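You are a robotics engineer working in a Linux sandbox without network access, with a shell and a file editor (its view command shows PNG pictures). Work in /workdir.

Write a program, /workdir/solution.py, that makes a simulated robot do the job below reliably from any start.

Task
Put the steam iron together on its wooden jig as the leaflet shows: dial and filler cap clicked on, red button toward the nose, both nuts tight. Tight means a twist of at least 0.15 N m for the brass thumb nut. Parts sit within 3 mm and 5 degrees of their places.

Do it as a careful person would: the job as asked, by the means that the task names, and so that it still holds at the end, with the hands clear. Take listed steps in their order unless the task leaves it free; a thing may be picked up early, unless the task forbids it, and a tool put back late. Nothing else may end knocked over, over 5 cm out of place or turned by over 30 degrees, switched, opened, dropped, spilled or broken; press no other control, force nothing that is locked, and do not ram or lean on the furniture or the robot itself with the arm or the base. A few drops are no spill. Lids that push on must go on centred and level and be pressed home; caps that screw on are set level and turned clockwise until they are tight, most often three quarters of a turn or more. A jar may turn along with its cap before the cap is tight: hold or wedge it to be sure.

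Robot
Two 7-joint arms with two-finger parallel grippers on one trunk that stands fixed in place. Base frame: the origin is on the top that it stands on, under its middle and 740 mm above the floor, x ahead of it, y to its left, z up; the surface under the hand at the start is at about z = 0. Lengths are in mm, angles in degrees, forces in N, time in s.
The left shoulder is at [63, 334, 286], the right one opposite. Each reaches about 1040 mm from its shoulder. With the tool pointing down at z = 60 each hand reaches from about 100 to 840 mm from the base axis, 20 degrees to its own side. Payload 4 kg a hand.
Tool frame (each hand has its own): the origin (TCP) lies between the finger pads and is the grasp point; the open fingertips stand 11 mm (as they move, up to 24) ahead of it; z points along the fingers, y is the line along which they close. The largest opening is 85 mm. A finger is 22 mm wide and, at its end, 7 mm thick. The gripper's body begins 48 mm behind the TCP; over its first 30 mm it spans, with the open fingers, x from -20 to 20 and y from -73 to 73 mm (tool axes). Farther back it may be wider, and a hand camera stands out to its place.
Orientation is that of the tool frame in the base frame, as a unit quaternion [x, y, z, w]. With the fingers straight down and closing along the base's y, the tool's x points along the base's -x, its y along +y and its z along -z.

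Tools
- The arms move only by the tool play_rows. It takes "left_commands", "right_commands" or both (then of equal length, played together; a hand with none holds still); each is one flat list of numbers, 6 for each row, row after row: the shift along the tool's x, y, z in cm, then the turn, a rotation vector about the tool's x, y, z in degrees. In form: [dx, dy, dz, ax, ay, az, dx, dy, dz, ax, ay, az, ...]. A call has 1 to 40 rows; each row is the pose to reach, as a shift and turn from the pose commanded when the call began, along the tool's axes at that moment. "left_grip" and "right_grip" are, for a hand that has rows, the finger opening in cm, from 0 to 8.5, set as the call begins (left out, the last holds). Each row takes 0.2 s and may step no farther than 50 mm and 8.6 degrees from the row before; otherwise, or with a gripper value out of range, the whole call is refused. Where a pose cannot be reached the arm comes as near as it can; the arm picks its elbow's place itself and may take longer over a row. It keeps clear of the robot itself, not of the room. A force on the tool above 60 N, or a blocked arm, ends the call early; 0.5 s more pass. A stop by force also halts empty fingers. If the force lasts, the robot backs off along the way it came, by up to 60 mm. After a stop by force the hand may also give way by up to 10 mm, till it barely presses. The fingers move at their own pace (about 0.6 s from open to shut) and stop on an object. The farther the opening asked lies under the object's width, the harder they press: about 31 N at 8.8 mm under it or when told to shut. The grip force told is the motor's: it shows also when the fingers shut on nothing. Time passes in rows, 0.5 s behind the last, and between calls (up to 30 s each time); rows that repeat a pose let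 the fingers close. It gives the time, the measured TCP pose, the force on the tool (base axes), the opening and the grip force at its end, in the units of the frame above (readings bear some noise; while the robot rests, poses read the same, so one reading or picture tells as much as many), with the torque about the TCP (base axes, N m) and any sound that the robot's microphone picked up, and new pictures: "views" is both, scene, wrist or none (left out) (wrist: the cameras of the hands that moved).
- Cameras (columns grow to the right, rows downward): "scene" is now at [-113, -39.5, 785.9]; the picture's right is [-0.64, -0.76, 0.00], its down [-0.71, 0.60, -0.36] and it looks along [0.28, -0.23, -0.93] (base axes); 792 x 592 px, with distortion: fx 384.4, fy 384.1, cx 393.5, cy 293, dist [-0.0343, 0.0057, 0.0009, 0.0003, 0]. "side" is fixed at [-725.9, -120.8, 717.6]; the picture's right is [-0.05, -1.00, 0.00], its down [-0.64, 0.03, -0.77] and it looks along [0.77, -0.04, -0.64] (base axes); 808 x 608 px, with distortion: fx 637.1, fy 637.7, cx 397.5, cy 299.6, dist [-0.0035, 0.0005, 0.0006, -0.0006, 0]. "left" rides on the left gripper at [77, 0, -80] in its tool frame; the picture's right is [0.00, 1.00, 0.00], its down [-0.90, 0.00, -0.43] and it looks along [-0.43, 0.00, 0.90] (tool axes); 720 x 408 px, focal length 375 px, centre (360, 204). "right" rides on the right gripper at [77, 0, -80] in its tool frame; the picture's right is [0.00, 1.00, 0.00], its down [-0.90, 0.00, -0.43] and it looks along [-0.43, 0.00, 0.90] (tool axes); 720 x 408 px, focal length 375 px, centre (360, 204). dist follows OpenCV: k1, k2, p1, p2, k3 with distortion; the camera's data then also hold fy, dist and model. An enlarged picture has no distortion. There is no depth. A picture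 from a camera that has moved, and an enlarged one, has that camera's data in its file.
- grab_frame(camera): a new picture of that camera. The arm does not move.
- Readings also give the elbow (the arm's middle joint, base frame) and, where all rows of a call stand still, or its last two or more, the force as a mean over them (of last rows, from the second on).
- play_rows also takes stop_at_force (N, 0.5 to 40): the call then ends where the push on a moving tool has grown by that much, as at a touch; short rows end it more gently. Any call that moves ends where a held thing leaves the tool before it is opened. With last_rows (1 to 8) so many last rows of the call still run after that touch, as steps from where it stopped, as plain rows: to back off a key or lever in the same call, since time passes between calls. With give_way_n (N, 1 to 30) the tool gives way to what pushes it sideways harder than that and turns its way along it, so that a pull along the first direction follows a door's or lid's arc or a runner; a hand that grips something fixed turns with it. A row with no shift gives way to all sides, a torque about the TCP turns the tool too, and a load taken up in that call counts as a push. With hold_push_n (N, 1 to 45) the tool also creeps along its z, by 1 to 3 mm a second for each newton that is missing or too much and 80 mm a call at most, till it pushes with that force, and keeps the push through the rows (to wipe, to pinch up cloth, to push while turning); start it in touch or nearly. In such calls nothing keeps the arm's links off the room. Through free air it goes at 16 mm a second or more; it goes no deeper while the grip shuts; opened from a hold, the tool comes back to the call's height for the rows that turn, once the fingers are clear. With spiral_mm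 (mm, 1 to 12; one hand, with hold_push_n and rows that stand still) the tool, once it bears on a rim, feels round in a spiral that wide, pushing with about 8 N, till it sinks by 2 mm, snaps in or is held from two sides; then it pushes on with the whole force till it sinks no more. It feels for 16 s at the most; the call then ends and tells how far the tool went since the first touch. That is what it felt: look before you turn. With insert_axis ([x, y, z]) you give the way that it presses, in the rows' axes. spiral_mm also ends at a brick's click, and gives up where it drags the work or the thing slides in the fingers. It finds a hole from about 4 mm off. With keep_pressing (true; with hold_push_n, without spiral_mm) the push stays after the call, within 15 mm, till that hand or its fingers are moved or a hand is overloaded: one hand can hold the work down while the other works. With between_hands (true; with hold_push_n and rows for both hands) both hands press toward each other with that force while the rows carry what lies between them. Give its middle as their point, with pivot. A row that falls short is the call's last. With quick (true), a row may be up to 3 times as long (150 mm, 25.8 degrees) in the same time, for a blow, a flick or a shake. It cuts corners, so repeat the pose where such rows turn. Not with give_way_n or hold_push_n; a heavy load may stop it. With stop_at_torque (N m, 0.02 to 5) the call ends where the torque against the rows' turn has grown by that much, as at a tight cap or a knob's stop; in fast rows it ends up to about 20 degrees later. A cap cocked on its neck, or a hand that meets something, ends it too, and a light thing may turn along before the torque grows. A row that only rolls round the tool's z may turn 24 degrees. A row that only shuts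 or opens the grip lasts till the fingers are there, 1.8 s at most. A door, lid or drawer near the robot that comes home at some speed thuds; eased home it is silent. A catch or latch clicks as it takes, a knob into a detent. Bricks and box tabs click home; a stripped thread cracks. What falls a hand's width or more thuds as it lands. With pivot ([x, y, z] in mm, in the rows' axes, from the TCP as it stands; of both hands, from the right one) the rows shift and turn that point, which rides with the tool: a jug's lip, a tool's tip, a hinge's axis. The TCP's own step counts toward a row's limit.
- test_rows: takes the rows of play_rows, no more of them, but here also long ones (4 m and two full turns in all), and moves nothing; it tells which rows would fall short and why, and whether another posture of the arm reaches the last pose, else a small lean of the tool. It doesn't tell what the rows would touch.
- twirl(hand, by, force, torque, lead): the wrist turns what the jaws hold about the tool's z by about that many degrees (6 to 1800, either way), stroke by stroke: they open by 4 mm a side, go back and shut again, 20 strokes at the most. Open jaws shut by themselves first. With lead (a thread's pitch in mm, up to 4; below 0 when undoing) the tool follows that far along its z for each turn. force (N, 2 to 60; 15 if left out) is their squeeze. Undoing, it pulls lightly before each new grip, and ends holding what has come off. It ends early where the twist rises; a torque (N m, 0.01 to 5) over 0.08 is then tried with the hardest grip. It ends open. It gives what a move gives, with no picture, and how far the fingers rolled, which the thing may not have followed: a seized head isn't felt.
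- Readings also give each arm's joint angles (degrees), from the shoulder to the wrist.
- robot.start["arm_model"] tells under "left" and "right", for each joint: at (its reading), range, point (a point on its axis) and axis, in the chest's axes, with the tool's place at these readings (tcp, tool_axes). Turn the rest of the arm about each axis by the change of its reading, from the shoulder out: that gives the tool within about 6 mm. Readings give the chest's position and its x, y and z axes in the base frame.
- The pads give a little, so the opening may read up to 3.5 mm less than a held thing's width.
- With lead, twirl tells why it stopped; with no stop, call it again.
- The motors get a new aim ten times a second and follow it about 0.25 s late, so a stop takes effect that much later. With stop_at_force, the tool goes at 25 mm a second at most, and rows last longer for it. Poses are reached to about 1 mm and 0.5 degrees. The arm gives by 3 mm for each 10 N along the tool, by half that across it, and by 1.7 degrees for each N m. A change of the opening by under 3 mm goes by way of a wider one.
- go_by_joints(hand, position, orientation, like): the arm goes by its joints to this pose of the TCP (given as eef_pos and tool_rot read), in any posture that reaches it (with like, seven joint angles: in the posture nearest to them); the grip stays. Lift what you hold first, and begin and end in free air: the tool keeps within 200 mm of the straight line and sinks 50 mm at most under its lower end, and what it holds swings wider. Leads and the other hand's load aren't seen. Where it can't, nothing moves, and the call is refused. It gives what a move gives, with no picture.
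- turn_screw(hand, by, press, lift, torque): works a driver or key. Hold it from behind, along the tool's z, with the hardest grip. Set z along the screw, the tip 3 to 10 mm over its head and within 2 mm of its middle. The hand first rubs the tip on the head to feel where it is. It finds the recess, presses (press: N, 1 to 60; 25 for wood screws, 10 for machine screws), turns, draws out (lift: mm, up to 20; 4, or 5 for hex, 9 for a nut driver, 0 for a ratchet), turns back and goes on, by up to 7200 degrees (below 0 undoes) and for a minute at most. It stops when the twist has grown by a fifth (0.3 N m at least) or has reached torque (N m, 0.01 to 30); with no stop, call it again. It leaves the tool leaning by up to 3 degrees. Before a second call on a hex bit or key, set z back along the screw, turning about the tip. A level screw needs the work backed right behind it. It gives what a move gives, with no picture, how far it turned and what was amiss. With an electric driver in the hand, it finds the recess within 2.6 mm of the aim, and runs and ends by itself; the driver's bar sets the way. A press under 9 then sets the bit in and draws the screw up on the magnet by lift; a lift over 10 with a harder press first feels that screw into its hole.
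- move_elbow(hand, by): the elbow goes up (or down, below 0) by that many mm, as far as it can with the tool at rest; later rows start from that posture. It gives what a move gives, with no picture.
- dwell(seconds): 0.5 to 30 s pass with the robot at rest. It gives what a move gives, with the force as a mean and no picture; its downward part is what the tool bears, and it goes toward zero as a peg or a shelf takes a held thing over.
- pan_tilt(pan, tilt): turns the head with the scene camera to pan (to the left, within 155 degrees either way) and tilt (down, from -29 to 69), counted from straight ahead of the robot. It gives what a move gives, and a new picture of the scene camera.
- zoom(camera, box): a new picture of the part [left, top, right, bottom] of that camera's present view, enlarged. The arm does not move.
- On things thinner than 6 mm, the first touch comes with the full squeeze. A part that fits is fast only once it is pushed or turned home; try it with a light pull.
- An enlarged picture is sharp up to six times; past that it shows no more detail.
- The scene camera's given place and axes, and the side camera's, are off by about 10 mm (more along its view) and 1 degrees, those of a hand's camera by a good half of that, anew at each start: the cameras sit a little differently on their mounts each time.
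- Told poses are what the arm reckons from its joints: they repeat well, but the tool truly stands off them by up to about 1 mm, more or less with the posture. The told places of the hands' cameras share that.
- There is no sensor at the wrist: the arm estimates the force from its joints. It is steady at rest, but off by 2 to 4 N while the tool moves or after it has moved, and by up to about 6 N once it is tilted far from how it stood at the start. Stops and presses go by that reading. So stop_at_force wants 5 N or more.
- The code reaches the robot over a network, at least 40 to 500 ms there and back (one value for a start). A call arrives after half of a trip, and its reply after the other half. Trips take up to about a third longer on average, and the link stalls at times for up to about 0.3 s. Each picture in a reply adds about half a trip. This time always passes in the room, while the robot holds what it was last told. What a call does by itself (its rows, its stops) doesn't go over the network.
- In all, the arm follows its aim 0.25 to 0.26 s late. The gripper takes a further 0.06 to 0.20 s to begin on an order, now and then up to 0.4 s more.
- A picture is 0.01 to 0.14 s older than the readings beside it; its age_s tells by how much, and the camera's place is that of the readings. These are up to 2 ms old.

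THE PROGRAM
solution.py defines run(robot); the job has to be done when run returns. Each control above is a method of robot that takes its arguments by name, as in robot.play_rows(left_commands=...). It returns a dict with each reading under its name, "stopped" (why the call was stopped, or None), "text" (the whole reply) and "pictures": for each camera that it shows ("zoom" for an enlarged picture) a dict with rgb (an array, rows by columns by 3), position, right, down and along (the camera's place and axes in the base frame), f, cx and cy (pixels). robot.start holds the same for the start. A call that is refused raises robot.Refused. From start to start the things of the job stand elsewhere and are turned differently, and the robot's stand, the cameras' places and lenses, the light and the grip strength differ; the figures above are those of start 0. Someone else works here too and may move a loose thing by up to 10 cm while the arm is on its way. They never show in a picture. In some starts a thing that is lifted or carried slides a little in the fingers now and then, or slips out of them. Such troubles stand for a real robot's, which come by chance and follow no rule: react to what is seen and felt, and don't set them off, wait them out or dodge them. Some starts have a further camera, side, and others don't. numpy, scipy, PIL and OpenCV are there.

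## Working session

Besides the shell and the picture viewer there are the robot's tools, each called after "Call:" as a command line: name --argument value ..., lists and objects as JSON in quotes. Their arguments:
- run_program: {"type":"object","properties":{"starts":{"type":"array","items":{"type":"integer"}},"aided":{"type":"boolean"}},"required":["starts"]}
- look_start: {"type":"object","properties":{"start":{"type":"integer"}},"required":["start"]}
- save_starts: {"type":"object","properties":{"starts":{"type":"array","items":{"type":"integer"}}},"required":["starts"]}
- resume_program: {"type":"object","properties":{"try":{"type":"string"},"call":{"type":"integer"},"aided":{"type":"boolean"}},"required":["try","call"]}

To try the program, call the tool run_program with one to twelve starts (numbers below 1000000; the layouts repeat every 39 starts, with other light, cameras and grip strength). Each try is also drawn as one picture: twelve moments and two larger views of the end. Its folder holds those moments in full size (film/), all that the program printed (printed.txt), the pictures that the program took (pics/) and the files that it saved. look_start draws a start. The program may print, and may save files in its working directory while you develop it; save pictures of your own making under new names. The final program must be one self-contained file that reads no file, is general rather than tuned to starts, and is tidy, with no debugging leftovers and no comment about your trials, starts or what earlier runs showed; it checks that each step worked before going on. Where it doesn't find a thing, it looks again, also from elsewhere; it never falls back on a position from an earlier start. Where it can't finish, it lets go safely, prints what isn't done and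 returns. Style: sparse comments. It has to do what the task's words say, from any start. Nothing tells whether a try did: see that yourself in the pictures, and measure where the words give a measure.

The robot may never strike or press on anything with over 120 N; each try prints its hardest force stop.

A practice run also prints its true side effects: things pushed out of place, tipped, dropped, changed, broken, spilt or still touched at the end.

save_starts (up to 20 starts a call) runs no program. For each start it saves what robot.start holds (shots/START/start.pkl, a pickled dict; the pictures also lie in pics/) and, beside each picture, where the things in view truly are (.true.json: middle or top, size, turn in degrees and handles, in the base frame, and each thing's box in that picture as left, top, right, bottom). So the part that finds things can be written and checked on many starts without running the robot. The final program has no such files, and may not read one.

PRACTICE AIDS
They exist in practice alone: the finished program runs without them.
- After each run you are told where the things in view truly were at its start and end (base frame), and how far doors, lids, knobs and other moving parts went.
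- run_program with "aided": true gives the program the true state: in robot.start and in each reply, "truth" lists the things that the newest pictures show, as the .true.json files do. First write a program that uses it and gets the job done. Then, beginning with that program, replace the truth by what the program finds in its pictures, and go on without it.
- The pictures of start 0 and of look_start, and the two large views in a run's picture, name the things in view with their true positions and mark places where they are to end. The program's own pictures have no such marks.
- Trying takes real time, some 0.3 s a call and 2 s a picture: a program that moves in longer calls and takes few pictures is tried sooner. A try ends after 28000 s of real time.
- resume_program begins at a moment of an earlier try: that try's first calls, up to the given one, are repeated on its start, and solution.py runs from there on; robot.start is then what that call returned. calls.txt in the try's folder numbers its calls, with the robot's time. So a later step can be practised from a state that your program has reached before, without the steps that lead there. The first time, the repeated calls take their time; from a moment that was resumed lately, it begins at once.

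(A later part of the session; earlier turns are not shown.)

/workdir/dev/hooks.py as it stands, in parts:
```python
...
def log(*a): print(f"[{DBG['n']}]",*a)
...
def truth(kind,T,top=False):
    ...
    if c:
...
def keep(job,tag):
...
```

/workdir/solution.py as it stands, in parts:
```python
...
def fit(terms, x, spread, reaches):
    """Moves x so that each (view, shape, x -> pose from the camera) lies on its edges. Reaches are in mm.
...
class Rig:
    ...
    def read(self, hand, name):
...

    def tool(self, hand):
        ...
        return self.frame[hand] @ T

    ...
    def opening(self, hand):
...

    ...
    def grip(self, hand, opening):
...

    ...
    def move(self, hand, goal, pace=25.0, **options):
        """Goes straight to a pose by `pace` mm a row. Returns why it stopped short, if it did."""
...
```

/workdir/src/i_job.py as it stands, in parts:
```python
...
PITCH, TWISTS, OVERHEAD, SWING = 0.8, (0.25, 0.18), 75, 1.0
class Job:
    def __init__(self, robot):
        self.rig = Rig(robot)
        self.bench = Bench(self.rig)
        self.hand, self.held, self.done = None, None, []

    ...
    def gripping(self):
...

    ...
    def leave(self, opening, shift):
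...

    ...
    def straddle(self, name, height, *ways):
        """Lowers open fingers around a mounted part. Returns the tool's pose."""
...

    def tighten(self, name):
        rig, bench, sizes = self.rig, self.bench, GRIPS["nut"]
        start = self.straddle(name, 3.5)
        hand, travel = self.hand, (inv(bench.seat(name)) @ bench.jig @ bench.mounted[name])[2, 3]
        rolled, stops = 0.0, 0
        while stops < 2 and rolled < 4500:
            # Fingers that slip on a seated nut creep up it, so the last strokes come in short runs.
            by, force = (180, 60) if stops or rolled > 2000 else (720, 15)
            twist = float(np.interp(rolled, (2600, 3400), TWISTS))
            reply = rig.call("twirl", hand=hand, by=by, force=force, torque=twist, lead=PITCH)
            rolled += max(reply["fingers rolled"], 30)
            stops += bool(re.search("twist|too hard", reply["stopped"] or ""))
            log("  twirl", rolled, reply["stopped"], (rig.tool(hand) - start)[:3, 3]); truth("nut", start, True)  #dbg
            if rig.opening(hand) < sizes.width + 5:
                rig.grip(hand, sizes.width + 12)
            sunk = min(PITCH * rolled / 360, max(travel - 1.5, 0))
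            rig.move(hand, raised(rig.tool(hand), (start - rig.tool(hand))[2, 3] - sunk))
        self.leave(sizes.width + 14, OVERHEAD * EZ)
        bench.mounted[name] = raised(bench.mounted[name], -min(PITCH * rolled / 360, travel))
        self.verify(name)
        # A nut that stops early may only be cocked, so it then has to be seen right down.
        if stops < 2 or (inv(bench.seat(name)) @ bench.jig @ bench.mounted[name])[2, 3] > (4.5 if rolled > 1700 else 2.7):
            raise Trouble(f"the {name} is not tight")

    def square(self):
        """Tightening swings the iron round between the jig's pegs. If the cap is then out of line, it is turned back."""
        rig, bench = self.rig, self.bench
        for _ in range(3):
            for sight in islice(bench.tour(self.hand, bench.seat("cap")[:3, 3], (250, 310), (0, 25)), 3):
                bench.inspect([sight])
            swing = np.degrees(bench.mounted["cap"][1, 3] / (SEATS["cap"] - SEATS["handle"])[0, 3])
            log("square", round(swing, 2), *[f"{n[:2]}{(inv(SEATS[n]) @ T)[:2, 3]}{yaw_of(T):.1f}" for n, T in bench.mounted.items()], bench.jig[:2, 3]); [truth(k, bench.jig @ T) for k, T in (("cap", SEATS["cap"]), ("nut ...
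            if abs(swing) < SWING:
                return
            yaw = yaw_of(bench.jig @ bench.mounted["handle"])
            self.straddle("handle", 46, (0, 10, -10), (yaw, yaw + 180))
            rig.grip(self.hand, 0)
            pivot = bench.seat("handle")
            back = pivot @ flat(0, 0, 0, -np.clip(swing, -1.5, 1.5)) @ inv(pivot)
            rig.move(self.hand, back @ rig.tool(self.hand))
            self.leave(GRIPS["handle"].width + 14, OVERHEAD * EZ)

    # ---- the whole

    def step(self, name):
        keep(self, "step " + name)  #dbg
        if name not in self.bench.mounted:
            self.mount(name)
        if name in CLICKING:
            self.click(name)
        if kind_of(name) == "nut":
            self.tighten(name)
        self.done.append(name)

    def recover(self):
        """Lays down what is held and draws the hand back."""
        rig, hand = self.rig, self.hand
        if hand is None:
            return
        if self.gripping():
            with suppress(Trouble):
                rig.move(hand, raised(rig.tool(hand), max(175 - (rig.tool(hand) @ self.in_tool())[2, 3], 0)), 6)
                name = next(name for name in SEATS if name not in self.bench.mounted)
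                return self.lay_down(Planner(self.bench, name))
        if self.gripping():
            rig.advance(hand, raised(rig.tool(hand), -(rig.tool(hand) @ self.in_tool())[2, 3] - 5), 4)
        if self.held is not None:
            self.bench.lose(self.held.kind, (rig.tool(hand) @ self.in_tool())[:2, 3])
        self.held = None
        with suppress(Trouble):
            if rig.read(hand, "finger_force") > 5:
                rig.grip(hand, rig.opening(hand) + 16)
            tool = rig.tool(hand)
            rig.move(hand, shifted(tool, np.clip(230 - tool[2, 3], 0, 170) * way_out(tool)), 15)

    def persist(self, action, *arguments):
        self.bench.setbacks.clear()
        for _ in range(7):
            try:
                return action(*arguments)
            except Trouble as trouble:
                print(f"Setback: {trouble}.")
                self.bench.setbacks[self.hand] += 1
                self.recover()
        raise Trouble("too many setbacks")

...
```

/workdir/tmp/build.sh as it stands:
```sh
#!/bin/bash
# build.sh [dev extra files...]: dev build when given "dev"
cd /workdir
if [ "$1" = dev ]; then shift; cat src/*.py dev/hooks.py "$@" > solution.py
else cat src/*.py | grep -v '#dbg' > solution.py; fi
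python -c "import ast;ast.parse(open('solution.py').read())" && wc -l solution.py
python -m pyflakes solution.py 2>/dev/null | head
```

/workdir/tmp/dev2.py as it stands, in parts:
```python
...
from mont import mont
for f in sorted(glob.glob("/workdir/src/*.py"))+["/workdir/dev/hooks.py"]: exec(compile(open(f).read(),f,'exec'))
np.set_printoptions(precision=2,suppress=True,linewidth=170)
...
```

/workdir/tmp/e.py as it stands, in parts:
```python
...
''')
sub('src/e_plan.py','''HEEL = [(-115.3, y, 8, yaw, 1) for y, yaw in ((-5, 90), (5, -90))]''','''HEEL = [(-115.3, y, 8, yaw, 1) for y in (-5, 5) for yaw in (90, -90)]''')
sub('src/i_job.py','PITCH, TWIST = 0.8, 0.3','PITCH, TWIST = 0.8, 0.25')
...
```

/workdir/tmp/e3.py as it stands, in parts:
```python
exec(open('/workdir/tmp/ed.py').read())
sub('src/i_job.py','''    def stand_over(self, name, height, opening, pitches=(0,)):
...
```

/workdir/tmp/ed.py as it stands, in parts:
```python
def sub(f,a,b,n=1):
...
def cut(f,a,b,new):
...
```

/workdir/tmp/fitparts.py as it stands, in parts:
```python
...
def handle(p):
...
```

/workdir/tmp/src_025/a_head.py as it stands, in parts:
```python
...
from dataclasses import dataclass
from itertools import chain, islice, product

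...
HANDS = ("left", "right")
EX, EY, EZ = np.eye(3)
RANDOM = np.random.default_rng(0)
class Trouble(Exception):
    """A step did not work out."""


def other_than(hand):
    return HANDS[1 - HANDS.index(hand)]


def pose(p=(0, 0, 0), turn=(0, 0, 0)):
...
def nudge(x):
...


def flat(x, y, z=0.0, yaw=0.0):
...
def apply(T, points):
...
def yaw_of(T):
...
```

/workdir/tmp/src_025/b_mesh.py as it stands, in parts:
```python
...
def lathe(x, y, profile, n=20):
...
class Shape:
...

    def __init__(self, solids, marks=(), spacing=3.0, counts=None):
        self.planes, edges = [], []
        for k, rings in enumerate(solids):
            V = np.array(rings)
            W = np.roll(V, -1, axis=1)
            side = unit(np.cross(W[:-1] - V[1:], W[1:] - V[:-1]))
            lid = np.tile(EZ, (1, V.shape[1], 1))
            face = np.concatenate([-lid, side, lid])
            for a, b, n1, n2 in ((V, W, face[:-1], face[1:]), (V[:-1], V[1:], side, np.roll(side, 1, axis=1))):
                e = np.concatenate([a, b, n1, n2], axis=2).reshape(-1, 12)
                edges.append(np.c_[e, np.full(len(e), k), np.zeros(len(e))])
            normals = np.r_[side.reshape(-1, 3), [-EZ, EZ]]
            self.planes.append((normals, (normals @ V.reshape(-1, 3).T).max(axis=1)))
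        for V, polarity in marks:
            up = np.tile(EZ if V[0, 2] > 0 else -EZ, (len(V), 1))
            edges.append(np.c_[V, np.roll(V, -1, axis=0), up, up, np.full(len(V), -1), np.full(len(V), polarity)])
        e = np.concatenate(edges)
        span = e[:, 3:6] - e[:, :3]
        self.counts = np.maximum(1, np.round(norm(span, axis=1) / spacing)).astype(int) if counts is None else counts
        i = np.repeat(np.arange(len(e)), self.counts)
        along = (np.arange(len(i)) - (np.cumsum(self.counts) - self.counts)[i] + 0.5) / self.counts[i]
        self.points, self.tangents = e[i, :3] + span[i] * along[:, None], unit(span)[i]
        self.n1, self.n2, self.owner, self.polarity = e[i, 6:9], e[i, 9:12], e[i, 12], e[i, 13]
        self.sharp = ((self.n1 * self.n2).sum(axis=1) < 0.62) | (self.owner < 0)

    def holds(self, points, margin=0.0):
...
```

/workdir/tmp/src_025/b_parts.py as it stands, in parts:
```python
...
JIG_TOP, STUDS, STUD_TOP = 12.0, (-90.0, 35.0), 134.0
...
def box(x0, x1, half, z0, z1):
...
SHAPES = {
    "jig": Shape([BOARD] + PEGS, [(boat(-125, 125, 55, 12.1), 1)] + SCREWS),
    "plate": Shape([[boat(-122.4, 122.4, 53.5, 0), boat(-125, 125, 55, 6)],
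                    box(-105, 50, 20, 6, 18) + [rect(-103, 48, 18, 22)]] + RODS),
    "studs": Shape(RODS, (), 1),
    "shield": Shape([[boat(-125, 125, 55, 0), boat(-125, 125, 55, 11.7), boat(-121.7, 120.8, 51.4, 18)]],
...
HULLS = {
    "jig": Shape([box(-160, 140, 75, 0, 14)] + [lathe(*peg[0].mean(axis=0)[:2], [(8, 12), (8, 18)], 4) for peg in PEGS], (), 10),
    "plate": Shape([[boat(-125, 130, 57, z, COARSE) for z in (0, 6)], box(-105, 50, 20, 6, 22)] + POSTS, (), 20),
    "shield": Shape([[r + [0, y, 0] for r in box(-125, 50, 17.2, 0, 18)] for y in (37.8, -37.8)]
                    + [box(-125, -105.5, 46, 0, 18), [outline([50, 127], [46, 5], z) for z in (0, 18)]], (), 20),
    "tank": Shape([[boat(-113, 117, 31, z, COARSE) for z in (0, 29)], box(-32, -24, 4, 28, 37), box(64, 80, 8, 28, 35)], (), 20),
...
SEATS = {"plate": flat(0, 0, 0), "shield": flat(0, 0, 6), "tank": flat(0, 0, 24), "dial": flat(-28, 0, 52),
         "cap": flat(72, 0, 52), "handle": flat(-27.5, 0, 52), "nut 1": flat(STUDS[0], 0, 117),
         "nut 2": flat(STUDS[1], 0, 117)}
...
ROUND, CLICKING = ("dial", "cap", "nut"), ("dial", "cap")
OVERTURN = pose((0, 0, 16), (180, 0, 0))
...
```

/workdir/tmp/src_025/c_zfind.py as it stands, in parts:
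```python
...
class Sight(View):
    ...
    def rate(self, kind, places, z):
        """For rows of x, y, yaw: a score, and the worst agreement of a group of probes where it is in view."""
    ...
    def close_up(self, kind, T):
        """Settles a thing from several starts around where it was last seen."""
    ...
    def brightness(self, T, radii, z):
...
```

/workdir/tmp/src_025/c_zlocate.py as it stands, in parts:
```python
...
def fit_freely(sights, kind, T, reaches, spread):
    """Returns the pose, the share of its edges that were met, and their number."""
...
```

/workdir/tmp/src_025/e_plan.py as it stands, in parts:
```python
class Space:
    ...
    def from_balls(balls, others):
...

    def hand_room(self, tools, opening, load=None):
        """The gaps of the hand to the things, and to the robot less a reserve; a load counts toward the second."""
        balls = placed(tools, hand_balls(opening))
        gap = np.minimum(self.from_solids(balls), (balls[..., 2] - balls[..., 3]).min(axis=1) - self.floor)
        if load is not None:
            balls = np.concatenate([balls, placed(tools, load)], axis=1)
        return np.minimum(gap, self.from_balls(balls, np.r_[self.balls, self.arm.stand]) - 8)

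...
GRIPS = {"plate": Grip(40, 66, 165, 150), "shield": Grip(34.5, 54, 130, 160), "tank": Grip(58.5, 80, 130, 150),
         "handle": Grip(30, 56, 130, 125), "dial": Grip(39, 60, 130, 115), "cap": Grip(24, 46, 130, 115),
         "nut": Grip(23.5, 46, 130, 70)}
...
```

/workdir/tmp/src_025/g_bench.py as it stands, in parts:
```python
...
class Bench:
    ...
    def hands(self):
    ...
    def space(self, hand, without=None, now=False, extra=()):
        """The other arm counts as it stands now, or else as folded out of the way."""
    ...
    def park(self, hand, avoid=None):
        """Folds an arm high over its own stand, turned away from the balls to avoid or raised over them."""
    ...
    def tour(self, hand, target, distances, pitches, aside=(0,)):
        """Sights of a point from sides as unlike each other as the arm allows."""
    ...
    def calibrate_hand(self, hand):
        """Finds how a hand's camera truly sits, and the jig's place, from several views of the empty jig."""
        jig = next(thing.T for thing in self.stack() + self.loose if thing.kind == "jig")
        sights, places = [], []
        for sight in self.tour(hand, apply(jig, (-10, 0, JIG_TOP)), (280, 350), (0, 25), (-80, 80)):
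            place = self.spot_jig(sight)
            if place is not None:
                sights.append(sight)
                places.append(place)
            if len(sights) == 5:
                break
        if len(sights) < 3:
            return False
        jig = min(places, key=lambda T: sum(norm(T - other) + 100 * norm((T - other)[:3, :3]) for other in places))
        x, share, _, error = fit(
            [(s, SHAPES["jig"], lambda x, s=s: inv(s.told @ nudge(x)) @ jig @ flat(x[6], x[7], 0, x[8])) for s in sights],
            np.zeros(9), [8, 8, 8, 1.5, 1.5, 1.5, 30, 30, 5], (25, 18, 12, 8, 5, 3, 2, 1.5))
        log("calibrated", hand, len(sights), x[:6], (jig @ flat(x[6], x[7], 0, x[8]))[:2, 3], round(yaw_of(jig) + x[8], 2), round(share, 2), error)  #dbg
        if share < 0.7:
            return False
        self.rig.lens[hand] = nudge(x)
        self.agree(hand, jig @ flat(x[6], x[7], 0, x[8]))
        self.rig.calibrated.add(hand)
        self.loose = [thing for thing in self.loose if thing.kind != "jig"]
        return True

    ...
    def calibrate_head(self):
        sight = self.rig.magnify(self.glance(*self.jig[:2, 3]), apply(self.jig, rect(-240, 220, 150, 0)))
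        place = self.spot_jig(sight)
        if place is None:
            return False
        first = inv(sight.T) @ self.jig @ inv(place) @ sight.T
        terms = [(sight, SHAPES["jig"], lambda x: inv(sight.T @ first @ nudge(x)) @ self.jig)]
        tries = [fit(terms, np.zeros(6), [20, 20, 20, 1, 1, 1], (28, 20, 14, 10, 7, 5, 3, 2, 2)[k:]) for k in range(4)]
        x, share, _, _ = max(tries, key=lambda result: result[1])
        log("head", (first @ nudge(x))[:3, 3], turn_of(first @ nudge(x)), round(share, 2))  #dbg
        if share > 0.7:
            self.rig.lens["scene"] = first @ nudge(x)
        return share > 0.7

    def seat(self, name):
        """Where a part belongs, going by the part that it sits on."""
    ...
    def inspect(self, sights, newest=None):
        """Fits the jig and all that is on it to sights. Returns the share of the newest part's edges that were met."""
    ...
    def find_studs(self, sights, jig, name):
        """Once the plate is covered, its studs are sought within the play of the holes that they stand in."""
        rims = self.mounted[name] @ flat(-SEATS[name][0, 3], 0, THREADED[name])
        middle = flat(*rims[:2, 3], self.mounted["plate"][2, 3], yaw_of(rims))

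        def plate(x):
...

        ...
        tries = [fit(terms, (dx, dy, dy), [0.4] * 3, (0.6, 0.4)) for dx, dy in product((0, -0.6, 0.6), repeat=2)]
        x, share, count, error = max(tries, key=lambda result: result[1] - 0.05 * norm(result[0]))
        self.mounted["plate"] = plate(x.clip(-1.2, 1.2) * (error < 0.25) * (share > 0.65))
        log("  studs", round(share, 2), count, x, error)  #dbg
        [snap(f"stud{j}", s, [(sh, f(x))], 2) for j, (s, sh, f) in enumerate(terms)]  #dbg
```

```bash
cd /workdir && cat src/h_choose.py; cat dev/hooks.py dev/main.py
```

```text
# ---------------------------------------------------------------- choosing how to take a part

Plan = namedtuple("Plan", "cost purpose hand thing grip posture opening shift", defaults=[None])


class Planner:
    """A part goes straight to its seat if it can; else it is laid down elsewhere first, or towed out of a corner."""

    def __init__(self, bench, name):
        self.bench, self.name, self.kind = bench, name, kind_of(name)
        self.sizes = GRIPS[self.kind]
        self.costs, self.grips = grips(self.kind, SPOTS[self.kind])
        self.turns = np.array([flat(0, 0, 0, yaw) for yaw in range(0, 360 if self.kind in ROUND else 1, 15)])
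        self.at_seat, self.inertia = {}, 0.01
        for hand in bench.hands():
            cost = self.over_seat(hand, self.grips)[0]
            if self.kind in ROUND:
                cost = np.tile(cost.reshape(-1, len(PITCHES)).min(axis=0), len(SPOTS[self.kind]))
            self.at_seat[hand] = cost

    def over_seat(self, hand, grips):
        clear = 10 if self.kind == "shield" else 0
        tools = raised(self.bench.seat(self.name) @ grips, clear)
        return self.bench.space(hand).postures(tools, (self.sizes.rise - clear) * EZ, self.sizes.width + 14)

    def on_table(self, hand, thing, tools, opening=None):
        shifts = self.sizes.retreat * way_out(tools)
        space = self.bench.space(hand, thing, extra=[(thing.kind, thing.T)])
        cost, _, Q = space.postures(tools, shifts, opening or self.sizes.opening)
        cost += np.abs(Q - self.bench.rig.joints(hand)).max(axis=1) * self.inertia
        return cost + self.bench.reluctance(hand), Q

    def plans(self, thing):
        for hand, at_seat in self.at_seat.items():
            cost, Q = self.on_table(hand, thing, thing.T @ self.grips)
            for purpose, total in (("seat", cost + self.costs + at_seat), ("lay", cost + self.costs + 12)):
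                k = total.argmin()
                if np.isfinite(total[k]):
                    yield Plan(total[k], purpose, hand, thing, self.grips[k], Q[k], self.sizes.opening)

    def rescues(self, thing):
        """A part that lies askew is first stood upright on the table."""
        costs, holds = grips(self.kind, SPOTS[self.kind], ROUGH[self.kind][0])
        if lean_of(thing.T) > 35 and self.kind in LIES:
            holds = turning_grips(self.kind, thing.T)
            costs = np.array([lean_of(as_laid(inv(hold))) / 4 for hold in holds])
        tools, opening = thing.T @ holds, min(self.sizes.opening + 4, 85)
        costs = costs + 4 * (1 + tools[:, 2, 2]) + tools[:, 2, 3] / 4
        for hand in self.at_seat:
            cost, Q = self.on_table(hand, thing, tools, opening)
            k = (cost + costs).argmin()
            if np.isfinite(cost[k]):
                yield Plan((cost + costs)[k], "rescue", hand, thing, holds[k], Q[k], opening)

    def passable(self, plan):
        """Whether the arm finds a way to the part and, if it is to go straight there, on to the seat."""
        if not self.bench.leads_to(plan.hand, plan.posture):
            return False
        if plan.purpose != "seat":
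            return True
        cost, _, Q = self.over_seat(plan.hand, self.turns @ plan.grip)
        space, load = self.bench.space(plan.hand, plan.thing), load_balls(self.kind, inv(plan.grip))
        return space.route(plan.posture, Q[cost.argmin()], self.sizes.width, load) is not None

    def best(self):
        things = [thing for thing in self.bench.loose if thing.kind == self.kind]
        for source, askew in ((self.rescues, True), (self.plans, False), (self.tows, False)):
            plans = [plan for thing in things if thing.askew == askew for plan in source(thing)]
            for plan in sorted(plans, key=lambda plan: plan.cost):
                if self.passable(plan):
                    return plan
        self.bench.forget(self.kind)
        raise Trouble(f"the {self.kind} is out of reach")

    def lying(self, hand, places, without=None):
        """The gap between the part, lying at each of the places, and everything else."""
        space = self.bench.space(hand, without)
        balls = placed(places, load_balls(self.kind, np.eye(4)))
        gap = np.minimum(space.from_solids(balls, table=False), space.from_balls(balls, np.r_[space.balls, space.arm.stand]))
        return np.minimum(gap, self.bench.inside(balls[..., :2]).min(axis=1))

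    def tows(self, thing):
        """A rough hold is enough to slide a part over the table to where a good one fits."""
        costs, rough = grips(self.kind, SPOTS[self.kind], *ROUGH[self.kind])
        if self.kind == "shield":
            costs, rough = map(np.concatenate, zip((costs, rough), grips("shield", HEEL)))
        opening = min(self.sizes.opening + (-6 if self.kind in ROUND else 8), 85)
        shifts = np.array([d * flat(0, 0, 0, a)[:3, 0] for d in (60, 110, 170, 230) for a in range(0, 360, 30)])
        passed = np.array([shifted(thing.T, share * shift) for shift in shifts for share in (0.2, 0.4, 0.6, 0.8, 1)])
        gaps = self.lying(HANDS[0], passed, thing).reshape(-1, 5).min(axis=1)
        shifts, gaps = shifts[gaps > -3], gaps[gaps > -3]
        gains = np.array([self.cost_at(thing, shifted(thing.T, shift)) for shift in shifts])
        gains = gains / 3 - np.minimum(gaps, 30) / 10 + norm(shifts, axis=1) / 100
        for hand in self.at_seat if len(shifts) else ():
            cost, Q = self.on_table(hand, thing, thing.T @ rough, opening)
            for k in np.argsort(cost + costs)[:6]:
                tools = np.tile(raised(thing.T @ rough[k], 9), (len(shifts), 1, 1))
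                total = cost[k] + costs[k] + gains + self.bench.space(hand, thing).postures(tools, shifts, opening)[0]
                if np.isfinite(total.min()):
                    yield Plan(total.min(), "tow", hand, thing, rough[k], Q[k], opening, shifts[total.argmin()])

    def strain(self, hand, xy):
        return ((norm(xy - self.bench.rig.arms[hand].shoulder[:2], axis=-1) - 480) / 220) ** 4

    def cost_at(self, thing, T):
        """What it would cost to take the thing from another place."""
        lay, thing.T = thing.T, T
        costs = [plan.cost for plan in self.plans(thing)]
        thing.T = lay
        return min(costs, default=50 + min(self.strain(hand, T[:2, 3]) for hand in self.at_seat))

    def resting_place(self, hand, held):
        """A free place to lay the part down, from which it can go straight to its seat. `held` is its pose in the tool."""
        low, high = self.bench.area.min(axis=0), self.bench.area.max(axis=0)
        grid = np.mgrid[low[0]:high[0]:45, low[1]:high[1]:45].reshape(2, -1).T
        placer = min(self.at_seat, key=lambda h: (self.at_seat[h] + self.costs).min())
        strain = self.strain(hand, grid) + self.strain(placer, grid) + norm(grid - self.bench.jig[:2, 3], axis=1) / 250
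        order = np.argsort(strain)[:150]
        lie = as_laid(held)
        balls = placed(lie @ inv(held), hand_balls(self.sizes.opening))
        lowest = min(apply(lie, SHAPES[self.kind].points)[:, 2].min(), (balls[:, 2] - balls[:, 3]).min() + 3)
        lie = shifted(lie, -np.r_[lie[:2, 3], lowest])
        places = np.array([flat(x, y, 0, yaw) for x, y in grid[order] for yaw in range(0, 360, 30)]) @ lie
        gaps = self.lying(hand, places)
        cost = np.repeat(strain[order], 12) - np.minimum(gaps, 70) / 15 + np.where(gaps > 20, 0, np.inf)
        order = np.argsort(cost)[:200]
        tools = raised(places[order] @ inv(held), 5)
        space, q, load = self.bench.space(hand), self.bench.rig.joints(hand), load_balls(self.kind, held)
        laying, _, Q = space.postures(tools, self.sizes.retreat * way_out(tools), self.sizes.opening)
        cost = cost[order] + laying + np.abs(Q - q).max(axis=1) / 100
        best = (np.inf, None, None)
        for k in np.argsort(cost)[:min(25, np.isfinite(cost).sum())]:
            onward = self.cost_at(Thing(self.kind, None), levelled(places[order[k]]))
            if cost[k] + onward < best[0] and space.route(q, Q[k], self.sizes.width, load) is not None:
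                best = cost[k] + onward, places[order[k]], Q[k]
                if onward < (self.at_seat[placer] + self.costs).min() + 3:
                    break
        if best[1] is None:
            raise Trouble(f"there is no room to lay the {self.kind} down")
        return best[1:]

import pickle, time
np.set_printoptions(precision=2, suppress=True, linewidth=190)
NAMES={'sole plate':'plate','cream heat shield':'shield','green water tank':'tank','grey handle':'handle','black heat dial':'dial','yellow filler cap':'cap','brass thumb nut':'nut','leaflet':'leaflet'}
DBG={'n':0,'truth':[],'verbose':0}
def log(*a): print(f"[{DBG['n']}]",*a)
import re
def short(t):
    t=str(t)
    t=re.sub(r"(left|right) joints allow a turn about the tool's z of: \[.*?\]",'',t)
    t=t.replace('the force on the tool changed by as much as was asked','FORCE').replace("the commanded pose now lies on the row's line, as far along as the tool got",'').replace(' (right hand)','').replace(' (left hand)','').replace('stopped in row','row')
    return t[:420]
def trace(rig,name,a,r):
    DBG['n']+=1
    if DBG['n']>DBG.get('max',1000): raise RuntimeError('too many calls')
    if 'truth' in r: DBG['truth']=r['truth']
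    ex=[l for l in r['text'].split('\n') if l.strip() and not l.startswith(('left_','right_','chest','head','clock','truth'))]
    h=a.get('hand') or ('left' if 'left_commands' in a else 'right' if 'right_commands' in a else None)
    if name=='go_by_joints':
        d=np.abs(rig.joints(h)-a['like']).max()
        if d>6: log('  posture off',h,rig.joints(h)-a['like'])
        ex=ex[1:]
    if not h and any('hear' in l for l in ex): log(' >',name,short(' / '.join(l for l in ex if 'hear' in l)))
    if h and (r['stopped'] or DBG['verbose'] and name!='go_by_joints' or any('sound' in l or 'hear' in l for l in ex)):
        log(' >',name,{k:v for k,v in a.items() if 'commands' not in k and k not in('position','like','orientation')},'t',r.get('clock'),rig.read(h,'eef_pos'),'F',rig.read(h,'force'),'w',rig.opening(h),rig.read(h,'finger_force'),'|',short(r['stopped']),'|',short(' / '.join(ex)))
def truth(kind,T,top=False):
    c=[t for t in DBG['truth'] if NAMES.get(t['name'])==kind]
    if c:
        t=min(c,key=lambda t:norm(T[:2,3]-t['centre'][:2])); print('      TRUE',t['centre'][:2],t['yaw'],t['tilt'],t.get('foot_top_z'),'est',T[:3,3],round(yaw_of(T),1),round(lean_of(T),1))
def report(b,s):
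    log('note',s.camera,' '.join(f'{t.kind[:2]}({t.T[0,3]:.0f},{t.T[1,3]:.0f}'+('' if t.kind in ROUND else f',{yaw_of(t.T):.0f}')+f'|{t.trust:.2f})' for t in sorted(b.loose,key=lambda t:t.kind)),'MISSING '+' '.join(b.missing()) if b.missing() else '')
def snap(name,sight,items,s=1):
    img=cv2.resize(sight.rgb[...,::-1],None,fx=s,fy=s,interpolation=cv2.INTER_CUBIC)
    for (shape,T),col in zip(items,[(255,0,255),(0,255,0),(0,0,255),(255,255,0),(255,0,0),(0,255,255)]*3):
        i=shape.seen_from(inv(T)[:3,3]); P=apply(T,shape.points[i]); ok=sight.in_sight(P)
        for u in (sight.pixels(P[ok])+.5)*s-.5: cv2.circle(img,(int(u[0]*16),int(u[1]*16)),12,col,-1,cv2.LINE_AA,4)
    cv2.imwrite(f"d{DBG['n']:03d}_{name}.jpg",img,[1,88])
    pickle.dump(dict(f=sight.f,centre=sight.centre,T=sight.T,mask=cv2.imencode('.png',(sight.depth>0).astype(np.uint8))[1],items=[(next(k for k in SHAPES if SHAPES[k] is s),T) for s,T in items]),open(f"d{DBG['n']:03d}_{name}.pkl",'wb'))

def keep(job,tag):
    r,b=job.rig,job.bench; th=lambda t:None if t is None else (t.kind,t.T,t.trust)
    d=dict(rig={k:getattr(r,k) for k in('lens','frame','eye','blue','calibrated','sounds')},model={k:r.robot.start[k] for k in('arm_model','chest position') if k in r.robot.start},
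       bench={k:getattr(b,k) for k in('jig','mounted','area','walls','floor','doubt','first_bodies','tones','lost','astray')},table=b.table[::7],loose=[th(t) for t in b.loose],held=th(job.held),hand=job.hand,done=job.done,state={k:v for k,v in r.state.items() if k.startswith(HANDS)})
    pickle.dump(d,open(f"k{DBG['n']}.pkl",'wb')); log('KEEP',tag)
def revive(robot,run,call):
    d=pickle.load(open(f'/workdir/runs/{run}/k{call}.pkl','rb')); DBG['n']=call
    for k,v in d['model'].items(): robot.start.setdefault(k,v)
    robot.start.update(d.get('state',{})); robot.start.update({k:v for k,v in robot.dwell(seconds=0.5).items() if k not in('pictures',)})
    j=Job(robot); j.rig.__dict__.update(d['rig']); j.bench.__dict__.update(d['bench']); j.bench.table=d['table']
    j.bench.loose=[Thing(*t) for t in d['loose']]; j.held=d['held'] and Thing(*d['held']); j.hand=d['hand']; j.done=d['done']
    return j
def dump(b,name,kind,place,sights):
    pickle.dump(dict(kind=kind,place=place,tones=b.tones.get(kind),truth=[t for t in DBG['truth'] if NAMES.get(t['name'])==kind],loose=[(t.kind,t.T) for t in b.loose],jig=b.jig,mounted=b.mounted,
        sights=[dict(jpg=cv2.imencode('.png',s.rgb)[1],T=s.T,f=s.f,centre=s.centre,blue=s.blue,depth=cv2.imencode('.png',s.depth.astype(np.uint16))[1]) for s in sights]),open(f"L{DBG['n']:04d}_{kind}.pkl",'wb'))

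def run(robot):
    import io,sys,traceback,time
    out=sys.stdout; sys.stdout=f=open('log.txt','w',buffering=1); t0=time.time()
    j=Job(robot)
    try: j.run()
    except Exception: traceback.print_exc(file=f)
    sys.stdout=out; L=open('log.txt').read().split('\n')
    print(' '.join(l[:110] for l in L if l.startswith(('Setback','Not done','The iron')) or 'Error' in l)[-500:],f'{time.time()-t0:.0f}s')
```

```bash
cd /workdir && cp -r src tmp/src_026 && cat tmp/ed.py && grep -n '.\{121,\}' src/*.py | grep -v '#dbg' ; python -m pyflakes --version; python -m pylint --version; python -m flake8 --version; python -m pycodestyle --version
```

```text
def sub(f,a,b,n=1):
    f='/workdir/'+f; s=open(f).read(); assert a in s,(f,a); open(f,'w').write(s.replace(a,b) if n==0 else s.replace(a,b,n))
def cut(f,a,b,new):
    f='/workdir/'+f; s=open(f).read(); i=s.index(a); j=s.index(b,i) if b else len(s); open(f,'w').write(s[:i]+new+s[j:])
src/b_mesh.py:58:        return np.any([(points @ normals.T < offsets + margin).all(axis=-1) for normals, offsets in self.planes], axis=0)
src/b_parts.py:37:                   lathe(72, 0, [(7.5, 28), (7.5, 32.6), (4, 35)]), lathe(-28, 0, [(3.95, 28), (3.95, 34.8), (2.15, 37)])],
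src/b_parts.py:42:                    [(circle(x, 0, 3.23, 66.8, 24), 0) for x in (-62.5, 62.5)] + [(rect(25.5, 41.5, 6.87, 67.2), 0)], 1.5),
src/b_parts.py:46:    "nut": Shape([lathe(0, 0, [(11.4, 0), (11.4, 12.5), (11.1, 13)], 48)], [(circle(0, 0, 2.85, z, 30), z > 0) for z in (0, 13)], 1.5),
src/b_parts.py:50:    "jig": Shape([box(-160, 140, 75, 0, 14)] + [lathe(*peg[0].mean(axis=0)[:2], [(8, 12), (8, 18)], 4) for peg in PEGS], (), 10),
src/b_parts.py:54:    "tank": Shape([[boat(-113, 117, 31, z, COARSE) for z in (0, 29)], box(-32, -24, 4, 28, 37), box(64, 80, 8, 28, 35)], (), 20),
src/c_zfind.py:195:        inner, rim = (np.median(self.brightness(T if facing > 0 else T @ OVERTURN, radii, 16)) for radii in ((4, 6), [10]))
src/c_zlocate.py:37:        self.weights[likely] *= np.where(HULLS[kind].holds(apply(inv(T), self.cells[likely]), 4 * (kind in ROUND)), -0.3, 1)
src/c_zlocate.py:55:                x = np.repeat(x[np.argsort(-self.rate(x) + norm((x[:, 3:] - centre) / spread, axis=1) / 80)[:60]], 15, axis=0)
src/g_bench.py:148:        free = space.from_balls(np.dstack([sightlines, np.zeros((len(tools), 12))]), np.r_[space.balls, space.arm.stand])
src/g_bench.py:284:        vacant = (space.from_solids(spots, False) > 12) & (space.from_balls(spots, np.r_[space.balls, space.arm.stand]) > 0)
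src/g_bench.py:294:            views = [(*view, hand) for hand in self.hands() for view in zip(*self.viewpoints(hand, cells[k], (330, 420)))]
src/g_bench.py:322:            [(s, SHAPES["jig"], lambda x, s=s: inv(s.told @ nudge(x)) @ jig @ flat(x[6], x[7], 0, x[8])) for s in sights],
src/g_bench.py:355:        return self.jig @ (flat(0, 0, JIG_TOP) if under is None else self.mounted[under] @ inv(SEATS[under])) @ SEATS[name]
src/h_choose.py:81:        gap = np.minimum(space.from_solids(balls, table=False), space.from_balls(balls, np.r_[space.balls, space.arm.stand]))
src/h_choose.py:115:        """A free place to lay the part down, from which it can go straight to its seat. `held` is its pose in the tool."""
src/i_job.py:96:            T, share = fit_freely([sight], kind, thing.T, (3, 2, 1.5, 1), 1)[:2] if thing.askew else sight.close_up(kind, thing.T)
src/i_job.py:373:        if stops < 2 or (inv(bench.seat(name)) @ bench.jig @ bench.mounted[name])[2, 3] > (4.5 if rolled > 1700 else 2.7):
src/i_job.py:377:        """Tightening swings the iron round between the jig's pegs. If the cap is then out of line, it is turned back."""
python3.13: No module named pyflakes
python3.13: No module named pylint
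python3.13: No module named flake8
python3.13: No module named pycodestyle
```

```bash
cd /workdir && cat > tmp/e27.py <<'EOF'
exec(open('/workdir/tmp/ed.py').read())
sub('src/a_head.py','''    """A step did not work out."""

''','''    """A step did not work out."""


# A search in a picture or a plan that comes out empty is a setback like any other.
FAULTS = (Trouble, ArithmeticError, LookupError, ValueError, cv2.error)

''')
sub('src/b_mesh.py','spacing=3.0, counts=None):','spacing=3.0):')
cut('src/b_mesh.py','        self.counts = ','        self.points, self.tangents','''        counts = np.maximum(1, np.round(norm(span, axis=1) / spacing)).astype(int)
        i = np.repeat(np.arange(len(e)), counts)
        along = (np.arange(len(i)) - (np.cumsum(counts) - counts)[i] + 0.5) / counts[i]
''')
sub('src/b_mesh.py','''        return np.any([(points @ normals.T < offsets + margin).all(axis=-1) for normals, offsets in self.planes], axis=0)''',
'''        inside = [(points @ normals.T < offsets + margin).all(axis=-1) for normals, offsets in self.planes]
        return np.any(inside, axis=0)''')
sub('src/b_parts.py','''(4, 35)]), lathe(-28''','''(4, 35)]),
                   lathe(-28''')
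sub('src/b_parts.py','''for x in (-62.5, 62.5)] + [(rect''','''for x in (-62.5, 62.5)]
                    + [(rect''')
sub('src/b_parts.py','''(11.1, 13)], 48)], [(circle''','''(11.1, 13)], 48)],
                 [(circle''')
sub('src/b_parts.py','''0, 14)] + [lathe(*peg''','''0, 14)]
                 + [lathe(*peg''')
sub('src/b_parts.py','''for z in (0, 29)], box(-32''','''for z in (0, 29)],
                   box(-32''')
sub('src/c_zfind.py','''        inner, rim = (np.median(self.brightness(T if facing > 0 else T @ OVERTURN, radii, 16)) for radii in ((4, 6), [10]))''',
'''        near_end = T if facing > 0 else T @ OVERTURN
        inner, rim = (np.median(self.brightness(near_end, radii, 16)) for radii in ((4, 6), [10]))''')
sub('src/c_zlocate.py','''        self.weights[likely] *= np.where(HULLS[kind].holds(apply(inv(T), self.cells[likely]), 4 * (kind in ROUND)), -0.3, 1)''',
'''        taken = HULLS[kind].holds(apply(inv(T), self.cells[likely]), 4 * (kind in ROUND))
        self.weights[likely] *= np.where(taken, -0.3, 1)''')
sub('src/c_zlocate.py','''                x = np.repeat(x[np.argsort(-self.rate(x) + norm((x[:, 3:] - centre) / spread, axis=1) / 80)[:60]], 15, axis=0)''',
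'''                cost = norm((x[:, 3:] - centre) / spread, axis=1) / 80 - self.rate(x)
                x = np.repeat(x[np.argsort(cost)[:60]], 15, axis=0)''')
sub('src/e_plan.py','''    def hand_room(self''','''    def from_robot(self, balls):
        return self.from_balls(balls, np.r_[self.balls, self.arm.stand])

    def hand_room(self''')
sub('src/e_plan.py','''np.minimum(gap, self.from_balls(balls, np.r_[self.balls, self.arm.stand]) - 8)''','''np.minimum(gap, self.from_robot(balls) - 8)''')
sub('src/g_bench.py','''space.from_balls(np.dstack([sightlines, np.zeros((len(tools), 12))]), np.r_[space.balls, space.arm.stand])''','''space.from_robot(np.dstack([sightlines, np.zeros((len(tools), 12))]))''')
sub('src/g_bench.py','''space.from_balls(spots, np.r_[space.balls, space.arm.stand])''','''space.from_robot(spots)''')
sub('src/h_choose.py','''space.from_balls(balls, np.r_[space.balls, space.arm.stand])''','''space.from_robot(balls)''')
sub('src/g_bench.py','''for hand in self.hands() for view in zip(''','''for hand in self.hands()
                     for view in zip(''')
cut('src/g_bench.py','        x, share, _, error = fit(\n','        log("calibrated"','''        terms = [(s, SHAPES["jig"], lambda x, s=s: inv(s.told @ nudge(x)) @ jig @ flat(x[6], x[7], 0, x[8]))
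                 for s in sights]
        x, share, _, _ = fit(terms, np.zeros(9), [8, 8, 8, 1.5, 1.5, 1.5, 30, 30, 5], (25, 18, 12, 8, 5, 3, 2, 1.5))
''')
sub('src/g_bench.py','round(share, 2), error)  #dbg','round(share, 2))  #dbg')
sub('src/g_bench.py','''        return self.jig @ (flat(0, 0, JIG_TOP) if under is None else self.mounted[under] @ inv(SEATS[under])) @ SEATS[name]
''','''        iron = flat(0, 0, JIG_TOP) if under is None else self.mounted[under] @ inv(SEATS[under])
        return self.jig @ iron @ SEATS[name]

    def over_seat(self, name):
        """How high a mounted part stands over its seat."""
        return (inv(self.seat(name)) @ self.jig @ self.mounted[name])[2, 3]
'''.replace('def over_seat','def proud_by'))
sub('src/h_choose.py','''"""A free place to lay the part down, from which it can go straight to its seat. `held` is its pose in the tool."""''','''"""A free place from which the part can go straight to its seat. `held` is its pose in the tool."""''')
sub('src/i_job.py','''            T, share = fit_freely([sight], kind, thing.T, (3, 2, 1.5, 1), 1)[:2] if thing.askew else sight.close_up(kind, thing.T)
''','''            if thing.askew:
                T, share, _ = fit_freely([sight], kind, thing.T, (3, 2, 1.5, 1), 1)
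            else:
                T, share = sight.close_up(kind, thing.T)
''')
cut('src/i_job.py','    def tighten(self','        rolled, stops = 0.0','''    def tighten(self, name):
        rig, bench, width = self.rig, self.bench, GRIPS["nut"].width
        start = self.straddle(name, 3.5)
        hand, travel = self.hand, bench.proud_by(name)
''')
sub('src/i_job.py','''            if rig.opening(hand) < sizes.width + 5:
                rig.grip(hand, sizes.width + 12)''','''            if rig.opening(hand) < width + 5:
                rig.grip(hand, width + 12)''')
sub('src/i_job.py','self.leave(sizes.width + 14, OVERHEAD','self.leave(width + 14, OVERHEAD')
sub('src/i_job.py','(inv(bench.seat(name)) @ bench.jig @ bench.mounted[name])[2, 3] > (4.5','bench.proud_by(name) > (4.5')
cut('src/i_job.py','    def square(self','    # ---- the whole','''    def swing(self):
        """The angle by which the iron stands out of line with the jig, going by the cap."""
        bench = self.bench
        for sight in islice(bench.tour(self.hand, bench.seat("cap")[:3, 3], (250, 310), (0, 25)), 3):
            bench.inspect([sight])
        log("square", *[f"{n[:2]}{(inv(SEATS[n]) @ T)[:2, 3]}{yaw_of(T):.1f}" for n, T in bench.mounted.items()], bench.jig[:2, 3]); [truth(k, bench.jig @ T) for k, T in (("cap", SEATS["cap"]), ("nut", SEATS["nut 1"]), ("nut", SEATS["nut 2"]))]  #dbg
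        return np.degrees(bench.mounted["cap"][1, 3] / (SEATS["cap"] - SEATS["handle"])[0, 3])

    def square(self):
        """Tightening swings the iron round between the jig's pegs; it is turned back by its handle."""
        rig, bench = self.rig, self.bench
        for _ in range(3):
            swing = self.swing()
            if abs(swing) < SWING:
                return
            yaw, pivot = yaw_of(bench.jig @ bench.mounted["handle"]), bench.seat("handle")
            self.straddle("handle", 46, (0, 10, -10), (yaw, yaw + 180))
            rig.grip(self.hand, 0)
            rig.move(self.hand, pivot @ flat(0, 0, 0, -np.clip(swing, -1.5, 1.5)) @ inv(pivot) @ rig.tool(self.hand))
            self.leave(GRIPS["handle"].width + 14, OVERHEAD * EZ)
        if abs(self.swing()) > 1.6 * SWING:
            raise Trouble("the iron does not stay in line with the jig")

''')
sub('src/i_job.py','''            self.tighten(name)
        self.done.append(name)
''','''            self.tighten(name)
''')
sub('src/i_job.py','self.hand, self.held, self.done = None, None, []','self.hand, self.held = None, None')
sub('src/i_job.py','''        if self.gripping():
            with suppress(Trouble):
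                rig.move''','''        if self.gripping():
            with suppress(*FAULTS):
                rig.move''')
cut('src/i_job.py','    def persist(self','\n\ndef run(robot)','''    def persist(self, action):
        self.bench.setbacks.clear()
        for _ in range(7):
            try:
                return action()
            except FAULTS as fault:
                print(f"Setback: {fault}.")
                traceback.print_exc(file=sys.stdout) if not isinstance(fault, Trouble) else 0  #dbg
                self.bench.setbacks[self.hand] += 1
                self.recover()
        raise Trouble("too many setbacks")

    def run(self):
        todo = [("finding the parts", self.bench.survey), *((name, partial(self.step, name)) for name in SEATS),
                ("setting the iron square on its jig", self.square)]
        with suppress(*FAULTS):
            while todo:
                keep(self, todo[0][0]) if len(todo) < 10 else 0  #dbg
                self.persist(todo[0][1])
                todo.pop(0)
        for hand in HANDS:
            with suppress(*FAULTS):
                self.bench.park(hand)
        print(f"Not done: {', '.join(name for name, _ in todo)}." if todo else "The iron is put together.")
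''')
sub('src/i_job.py','''        keep(self, "step " + name)  #dbg
''','')
sub('src/a_head.py','from itertools','from functools import partial\nfrom itertools')
sub('dev/hooks.py','import pickle, time','import pickle, time, sys, traceback')
sub('dev/hooks.py','done=job.done','done=[]')
EOF
python tmp/e27.py && cat dev/res.py dev/cfg.py && cat > tmp/lint.py <<'EOF'
import ast,builtins,sys,re,symtable
src=open('/workdir/solution.py').read(); tree=ast.parse(src)
top=symtable.symtable(src,'s','exec')
glob={s.get_name() for s in top.get_symbols() if s.is_assigned() or s.is_imported() or s.is_namespace()}
def walk(t):
    for s in t.get_symbols():
        if s.is_global() and s.get_name() not in glob and not hasattr(builtins,s.get_name()): print('undefined',s.get_name(),t.get_name())
    for c in t.get_children(): walk(c)
walk(top)
loads=[n.id for n in ast.walk(tree) if isinstance(n,ast.Name) and isinstance(n.ctx,ast.Load)]
for g in glob:
    if g not in loads and g!='run': print('unused global',g)
attrs={n.attr for n in ast.walk(tree) if isinstance(n,ast.Attribute) and isinstance(n.ctx,ast.Load)}
for n in ast.walk(tree):
    if isinstance(n,ast.Attribute) and isinstance(n.ctx,ast.Store) and n.attr not in attrs: print('unused attr',n.attr,n.lineno)
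    if isinstance(n,ast.ClassDef):
        for f in n.body:
            if isinstance(f,ast.FunctionDef) and f.name not in attrs and not f.name.startswith('__'): print('unused method',f.name)
    if isinstance(n,ast.FunctionDef):
        L={m.id for m in ast.walk(n) if isinstance(m,ast.Name) and isinstance(m.ctx,ast.Load)}
        S={m.id for m in ast.walk(n) if isinstance(m,ast.Name) and isinstance(m.ctx,ast.Store)}|{a.arg for a in n.args.args}
        for v in S-L-{'_','self'}: print('unused local',v,n.name,n.lineno)
for i,l in enumerate(src.split('\n')):
    if len(l)>120: print('long',i+1)
    if l.rstrip()!=l: print('trail',i+1)
for m in re.finditer(r'\n\n\n\n',src): print('blank',src[:m.start()].count('\n')+1)
for m in re.finditer(r'[^\n]\n\n(def |class |# -----)',src): print('one blank',src[:m.start()].count('\n')+1, repr(src[m.start()-30:m.end()+10]))
EOF
tmp/build.sh && python tmp/lint.py
```

```text
def run(robot):
    import io,sys,traceback,time
    out=sys.stdout; sys.stdout=f=open('log.txt','w',buffering=1); t0=time.time()
    j=revive(robot,*RESUME); j.bench.survey=lambda:None; step=j.step
    j.step=lambda name: None if name in j.done else step(name)
    try:
        j.run()
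        if globals().get('AFTER'): AFTER(j)
    except Exception: traceback.print_exc(file=f)
    sys.stdout=out; L=open('log.txt').read().split('\n')
    print(' '.join(l[:70].replace('Setback: ','') for l in L if l.startswith(('Setback','Not done','The iron')) or 'Error' in l)[-500:],f'{time.time()-t0:.0f}s')
RESUME=('025_start75',347); SWING=0.6
def AFTER(j):
    for n in ('nut 1','nut 2'):
        s=j.straddle(n,3.5); truth('nut',s)
        r=j.rig.call('twirl',hand=j.hand,by=90,force=60,torque=0.17,lead=0.8); log('test',r['fingers rolled'],r['stopped']); j.leave(38,75*EZ); j.rig.look(j.hand); truth('nut',s)
2091 solution.py
unused global EX
unused local count find_studs 1489
blank 403
blank 752
one blank 100 'tres.shape[:-1], 1))], axis=-1)\n\n# ---------------'
one blank 102 '------------------------ shapes\n\ndef ring(xy, z'
one blank 305 ' 26, 24), [(-120, 0, 770, 85)]]\n\n# ---------------'
one blank 307 '---- fitting shapes to pictures\n\nclass View:\n    '
one blank 659 '(x[:1])[0] @ pose(-self.middle)\n\ndef spin(axis,'
one blank 938 '------------ moving and looking\n\nclass Rig:\n    "'
```

```bash
cd /workdir && cat > tmp/e28.py <<'EOF'
exec(open('/workdir/tmp/ed.py').read())
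import glob,re
sub('src/a_head.py','EX, EY, EZ = np.eye(3)','EY, EZ = np.eye(3)[1:]')
sub('src/g_bench.py','x, share, count, error = max(tries, key=lambda result: result[1] - 0.05','x, share, _, error = max(tries, key=lambda result: result[1] - 0.05')
sub('src/g_bench.py','log("  studs", round(share, 2), count, x','log("  studs", round(share, 2), x')
sub('dev/hooks.py','done=[]',"done=list(SEATS)[:list(SEATS).index(tag)] if tag in SEATS else list(SEATS) if tag.startswith('setting') else list(b.mounted)")
for f in sorted(glob.glob('/workdir/src/*.py')):
    s=open(f).read().strip('\n')+'\n'
    if f.endswith('d_arm.py'): s='# '+'-'*64+' the arms and the room around them\n\n'+s
    if not f.endswith('a_head.py'): s='\n\n'+s
    open(f,'w').write(s)
EOF
python tmp/e28.py; head -8 src/b_parts.py; tmp/build.sh && python tmp/lint.py; grep -n '#' solution.py | grep -v -- '-----' | cut -c1-170
```

```text
# The iron's frame: x toward the nose, z up from the sole's underside. Each part's own frame has its foot at z = 0.
STATIONS = np.array([0, 17, 37, 61, 90, 120, 147.5, 173, 195, 215, 232, 250]) / 250
BEAM = np.array([45.9, 50.9, 53.7, 55, 54.9, 52.9, 48.25, 40.7, 31.8, 22.1, 12.5, 1]) / 55
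JIG_TOP, STUDS, STUD_TOP = 12.0, (-90.0, 35.0), 134.0
COARSE = [0, 3, 6, 11]

2094 solution.py
one blank 103 '------------------------ shapes\n\ndef ring(xy, z'
one blank 309 '---- fitting shapes to pictures\n\nclass View:\n    '
one blank 663 'e arms and the room around them\n\ndef spin(axis,'
one blank 941 '------------ moving and looking\n\nclass Rig:\n    "'
26:# A search in a picture or a plan that comes out empty is a setback like any other.
181:# The iron's frame: x toward the nose, z up from the sole's underside. Each part's own frame has its foot at z = 0.
248:# The height and the lean that a seated part may seem to have.
253:THREADED = {"tank": 28.0, "handle": 66.8}  # the heights of the rims of their holes
410:# Ranges of lightness, warmth and greenness: logarithms of colour ratios, counted from the table's blue.
433:# For each kind: points, the paint that shows there, a weight (below 0: must not show). The first group is sought.
880:# The width held, the opening to come with, and how far to draw back from the table and to rise over the seat.
885:# Where the fingertips go in a part's frame: x, y, z, yaw, and what that costs.
892:# How far a rough hold may differ from those: along the part, in yaw, and in roll.
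1651:# Heights over the seat: where a part is lined up, and the stages of its way down. Stages marked True pass a tight
1652:# spot: the tips of the studs, the step under their threads, or the top of a post.
1667:    # ---- the part in the hand; held.T is its pose from the hand's camera
1700:        # A wide search can be drawn off by edges in the background, so it has to beat a narrow one.
1715:    # ---- on the table
1828:    # ---- on the jig
1999:            # Fingers that slip on a seated nut creep up it, so the last strokes come in short runs.
2012:        # A nut that stops early may only be cocked, so it then has to be seen right down.
2038:    # ---- the whole
```

```bash
cd /workdir && python - <<'EOF'
import glob,re
for f in sorted(glob.glob('/workdir/src/*.py')):
    s=open(f).read()
    s=re.sub(r'(# -{60,} [^\n]*\n)\n(def |class |@)',r'\1\n\n\2',s)
    open(f,'w').write(s)
EOF
tmp/build.sh && python tmp/lint.py; grep -nE 'log\(|trace\(|keep\(|snap\(|truth|dump\(|report\(|open\(' solution.py; python -c "
import time;t=time.time()
exec(open('solution.py').read());print(time.time()-t)"; cp solution.py tmp/final_027.py; cp -r src tmp/src_027
```

```text
2099 solution.py
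497:        blueness = np.log(colours[:, 2] / colours[:, 0]) - 2 * (colours[:, 2] < colours[:, 1])
498:        bluest = np.percentile(blueness, 95) if self.blue is None else np.log(self.blue[2] / self.blue[0]) + 0.04
505:            r, g, b = np.log((self.soft + 4) / self.blue).transpose(2, 0, 1)
0.4424576759338379
```

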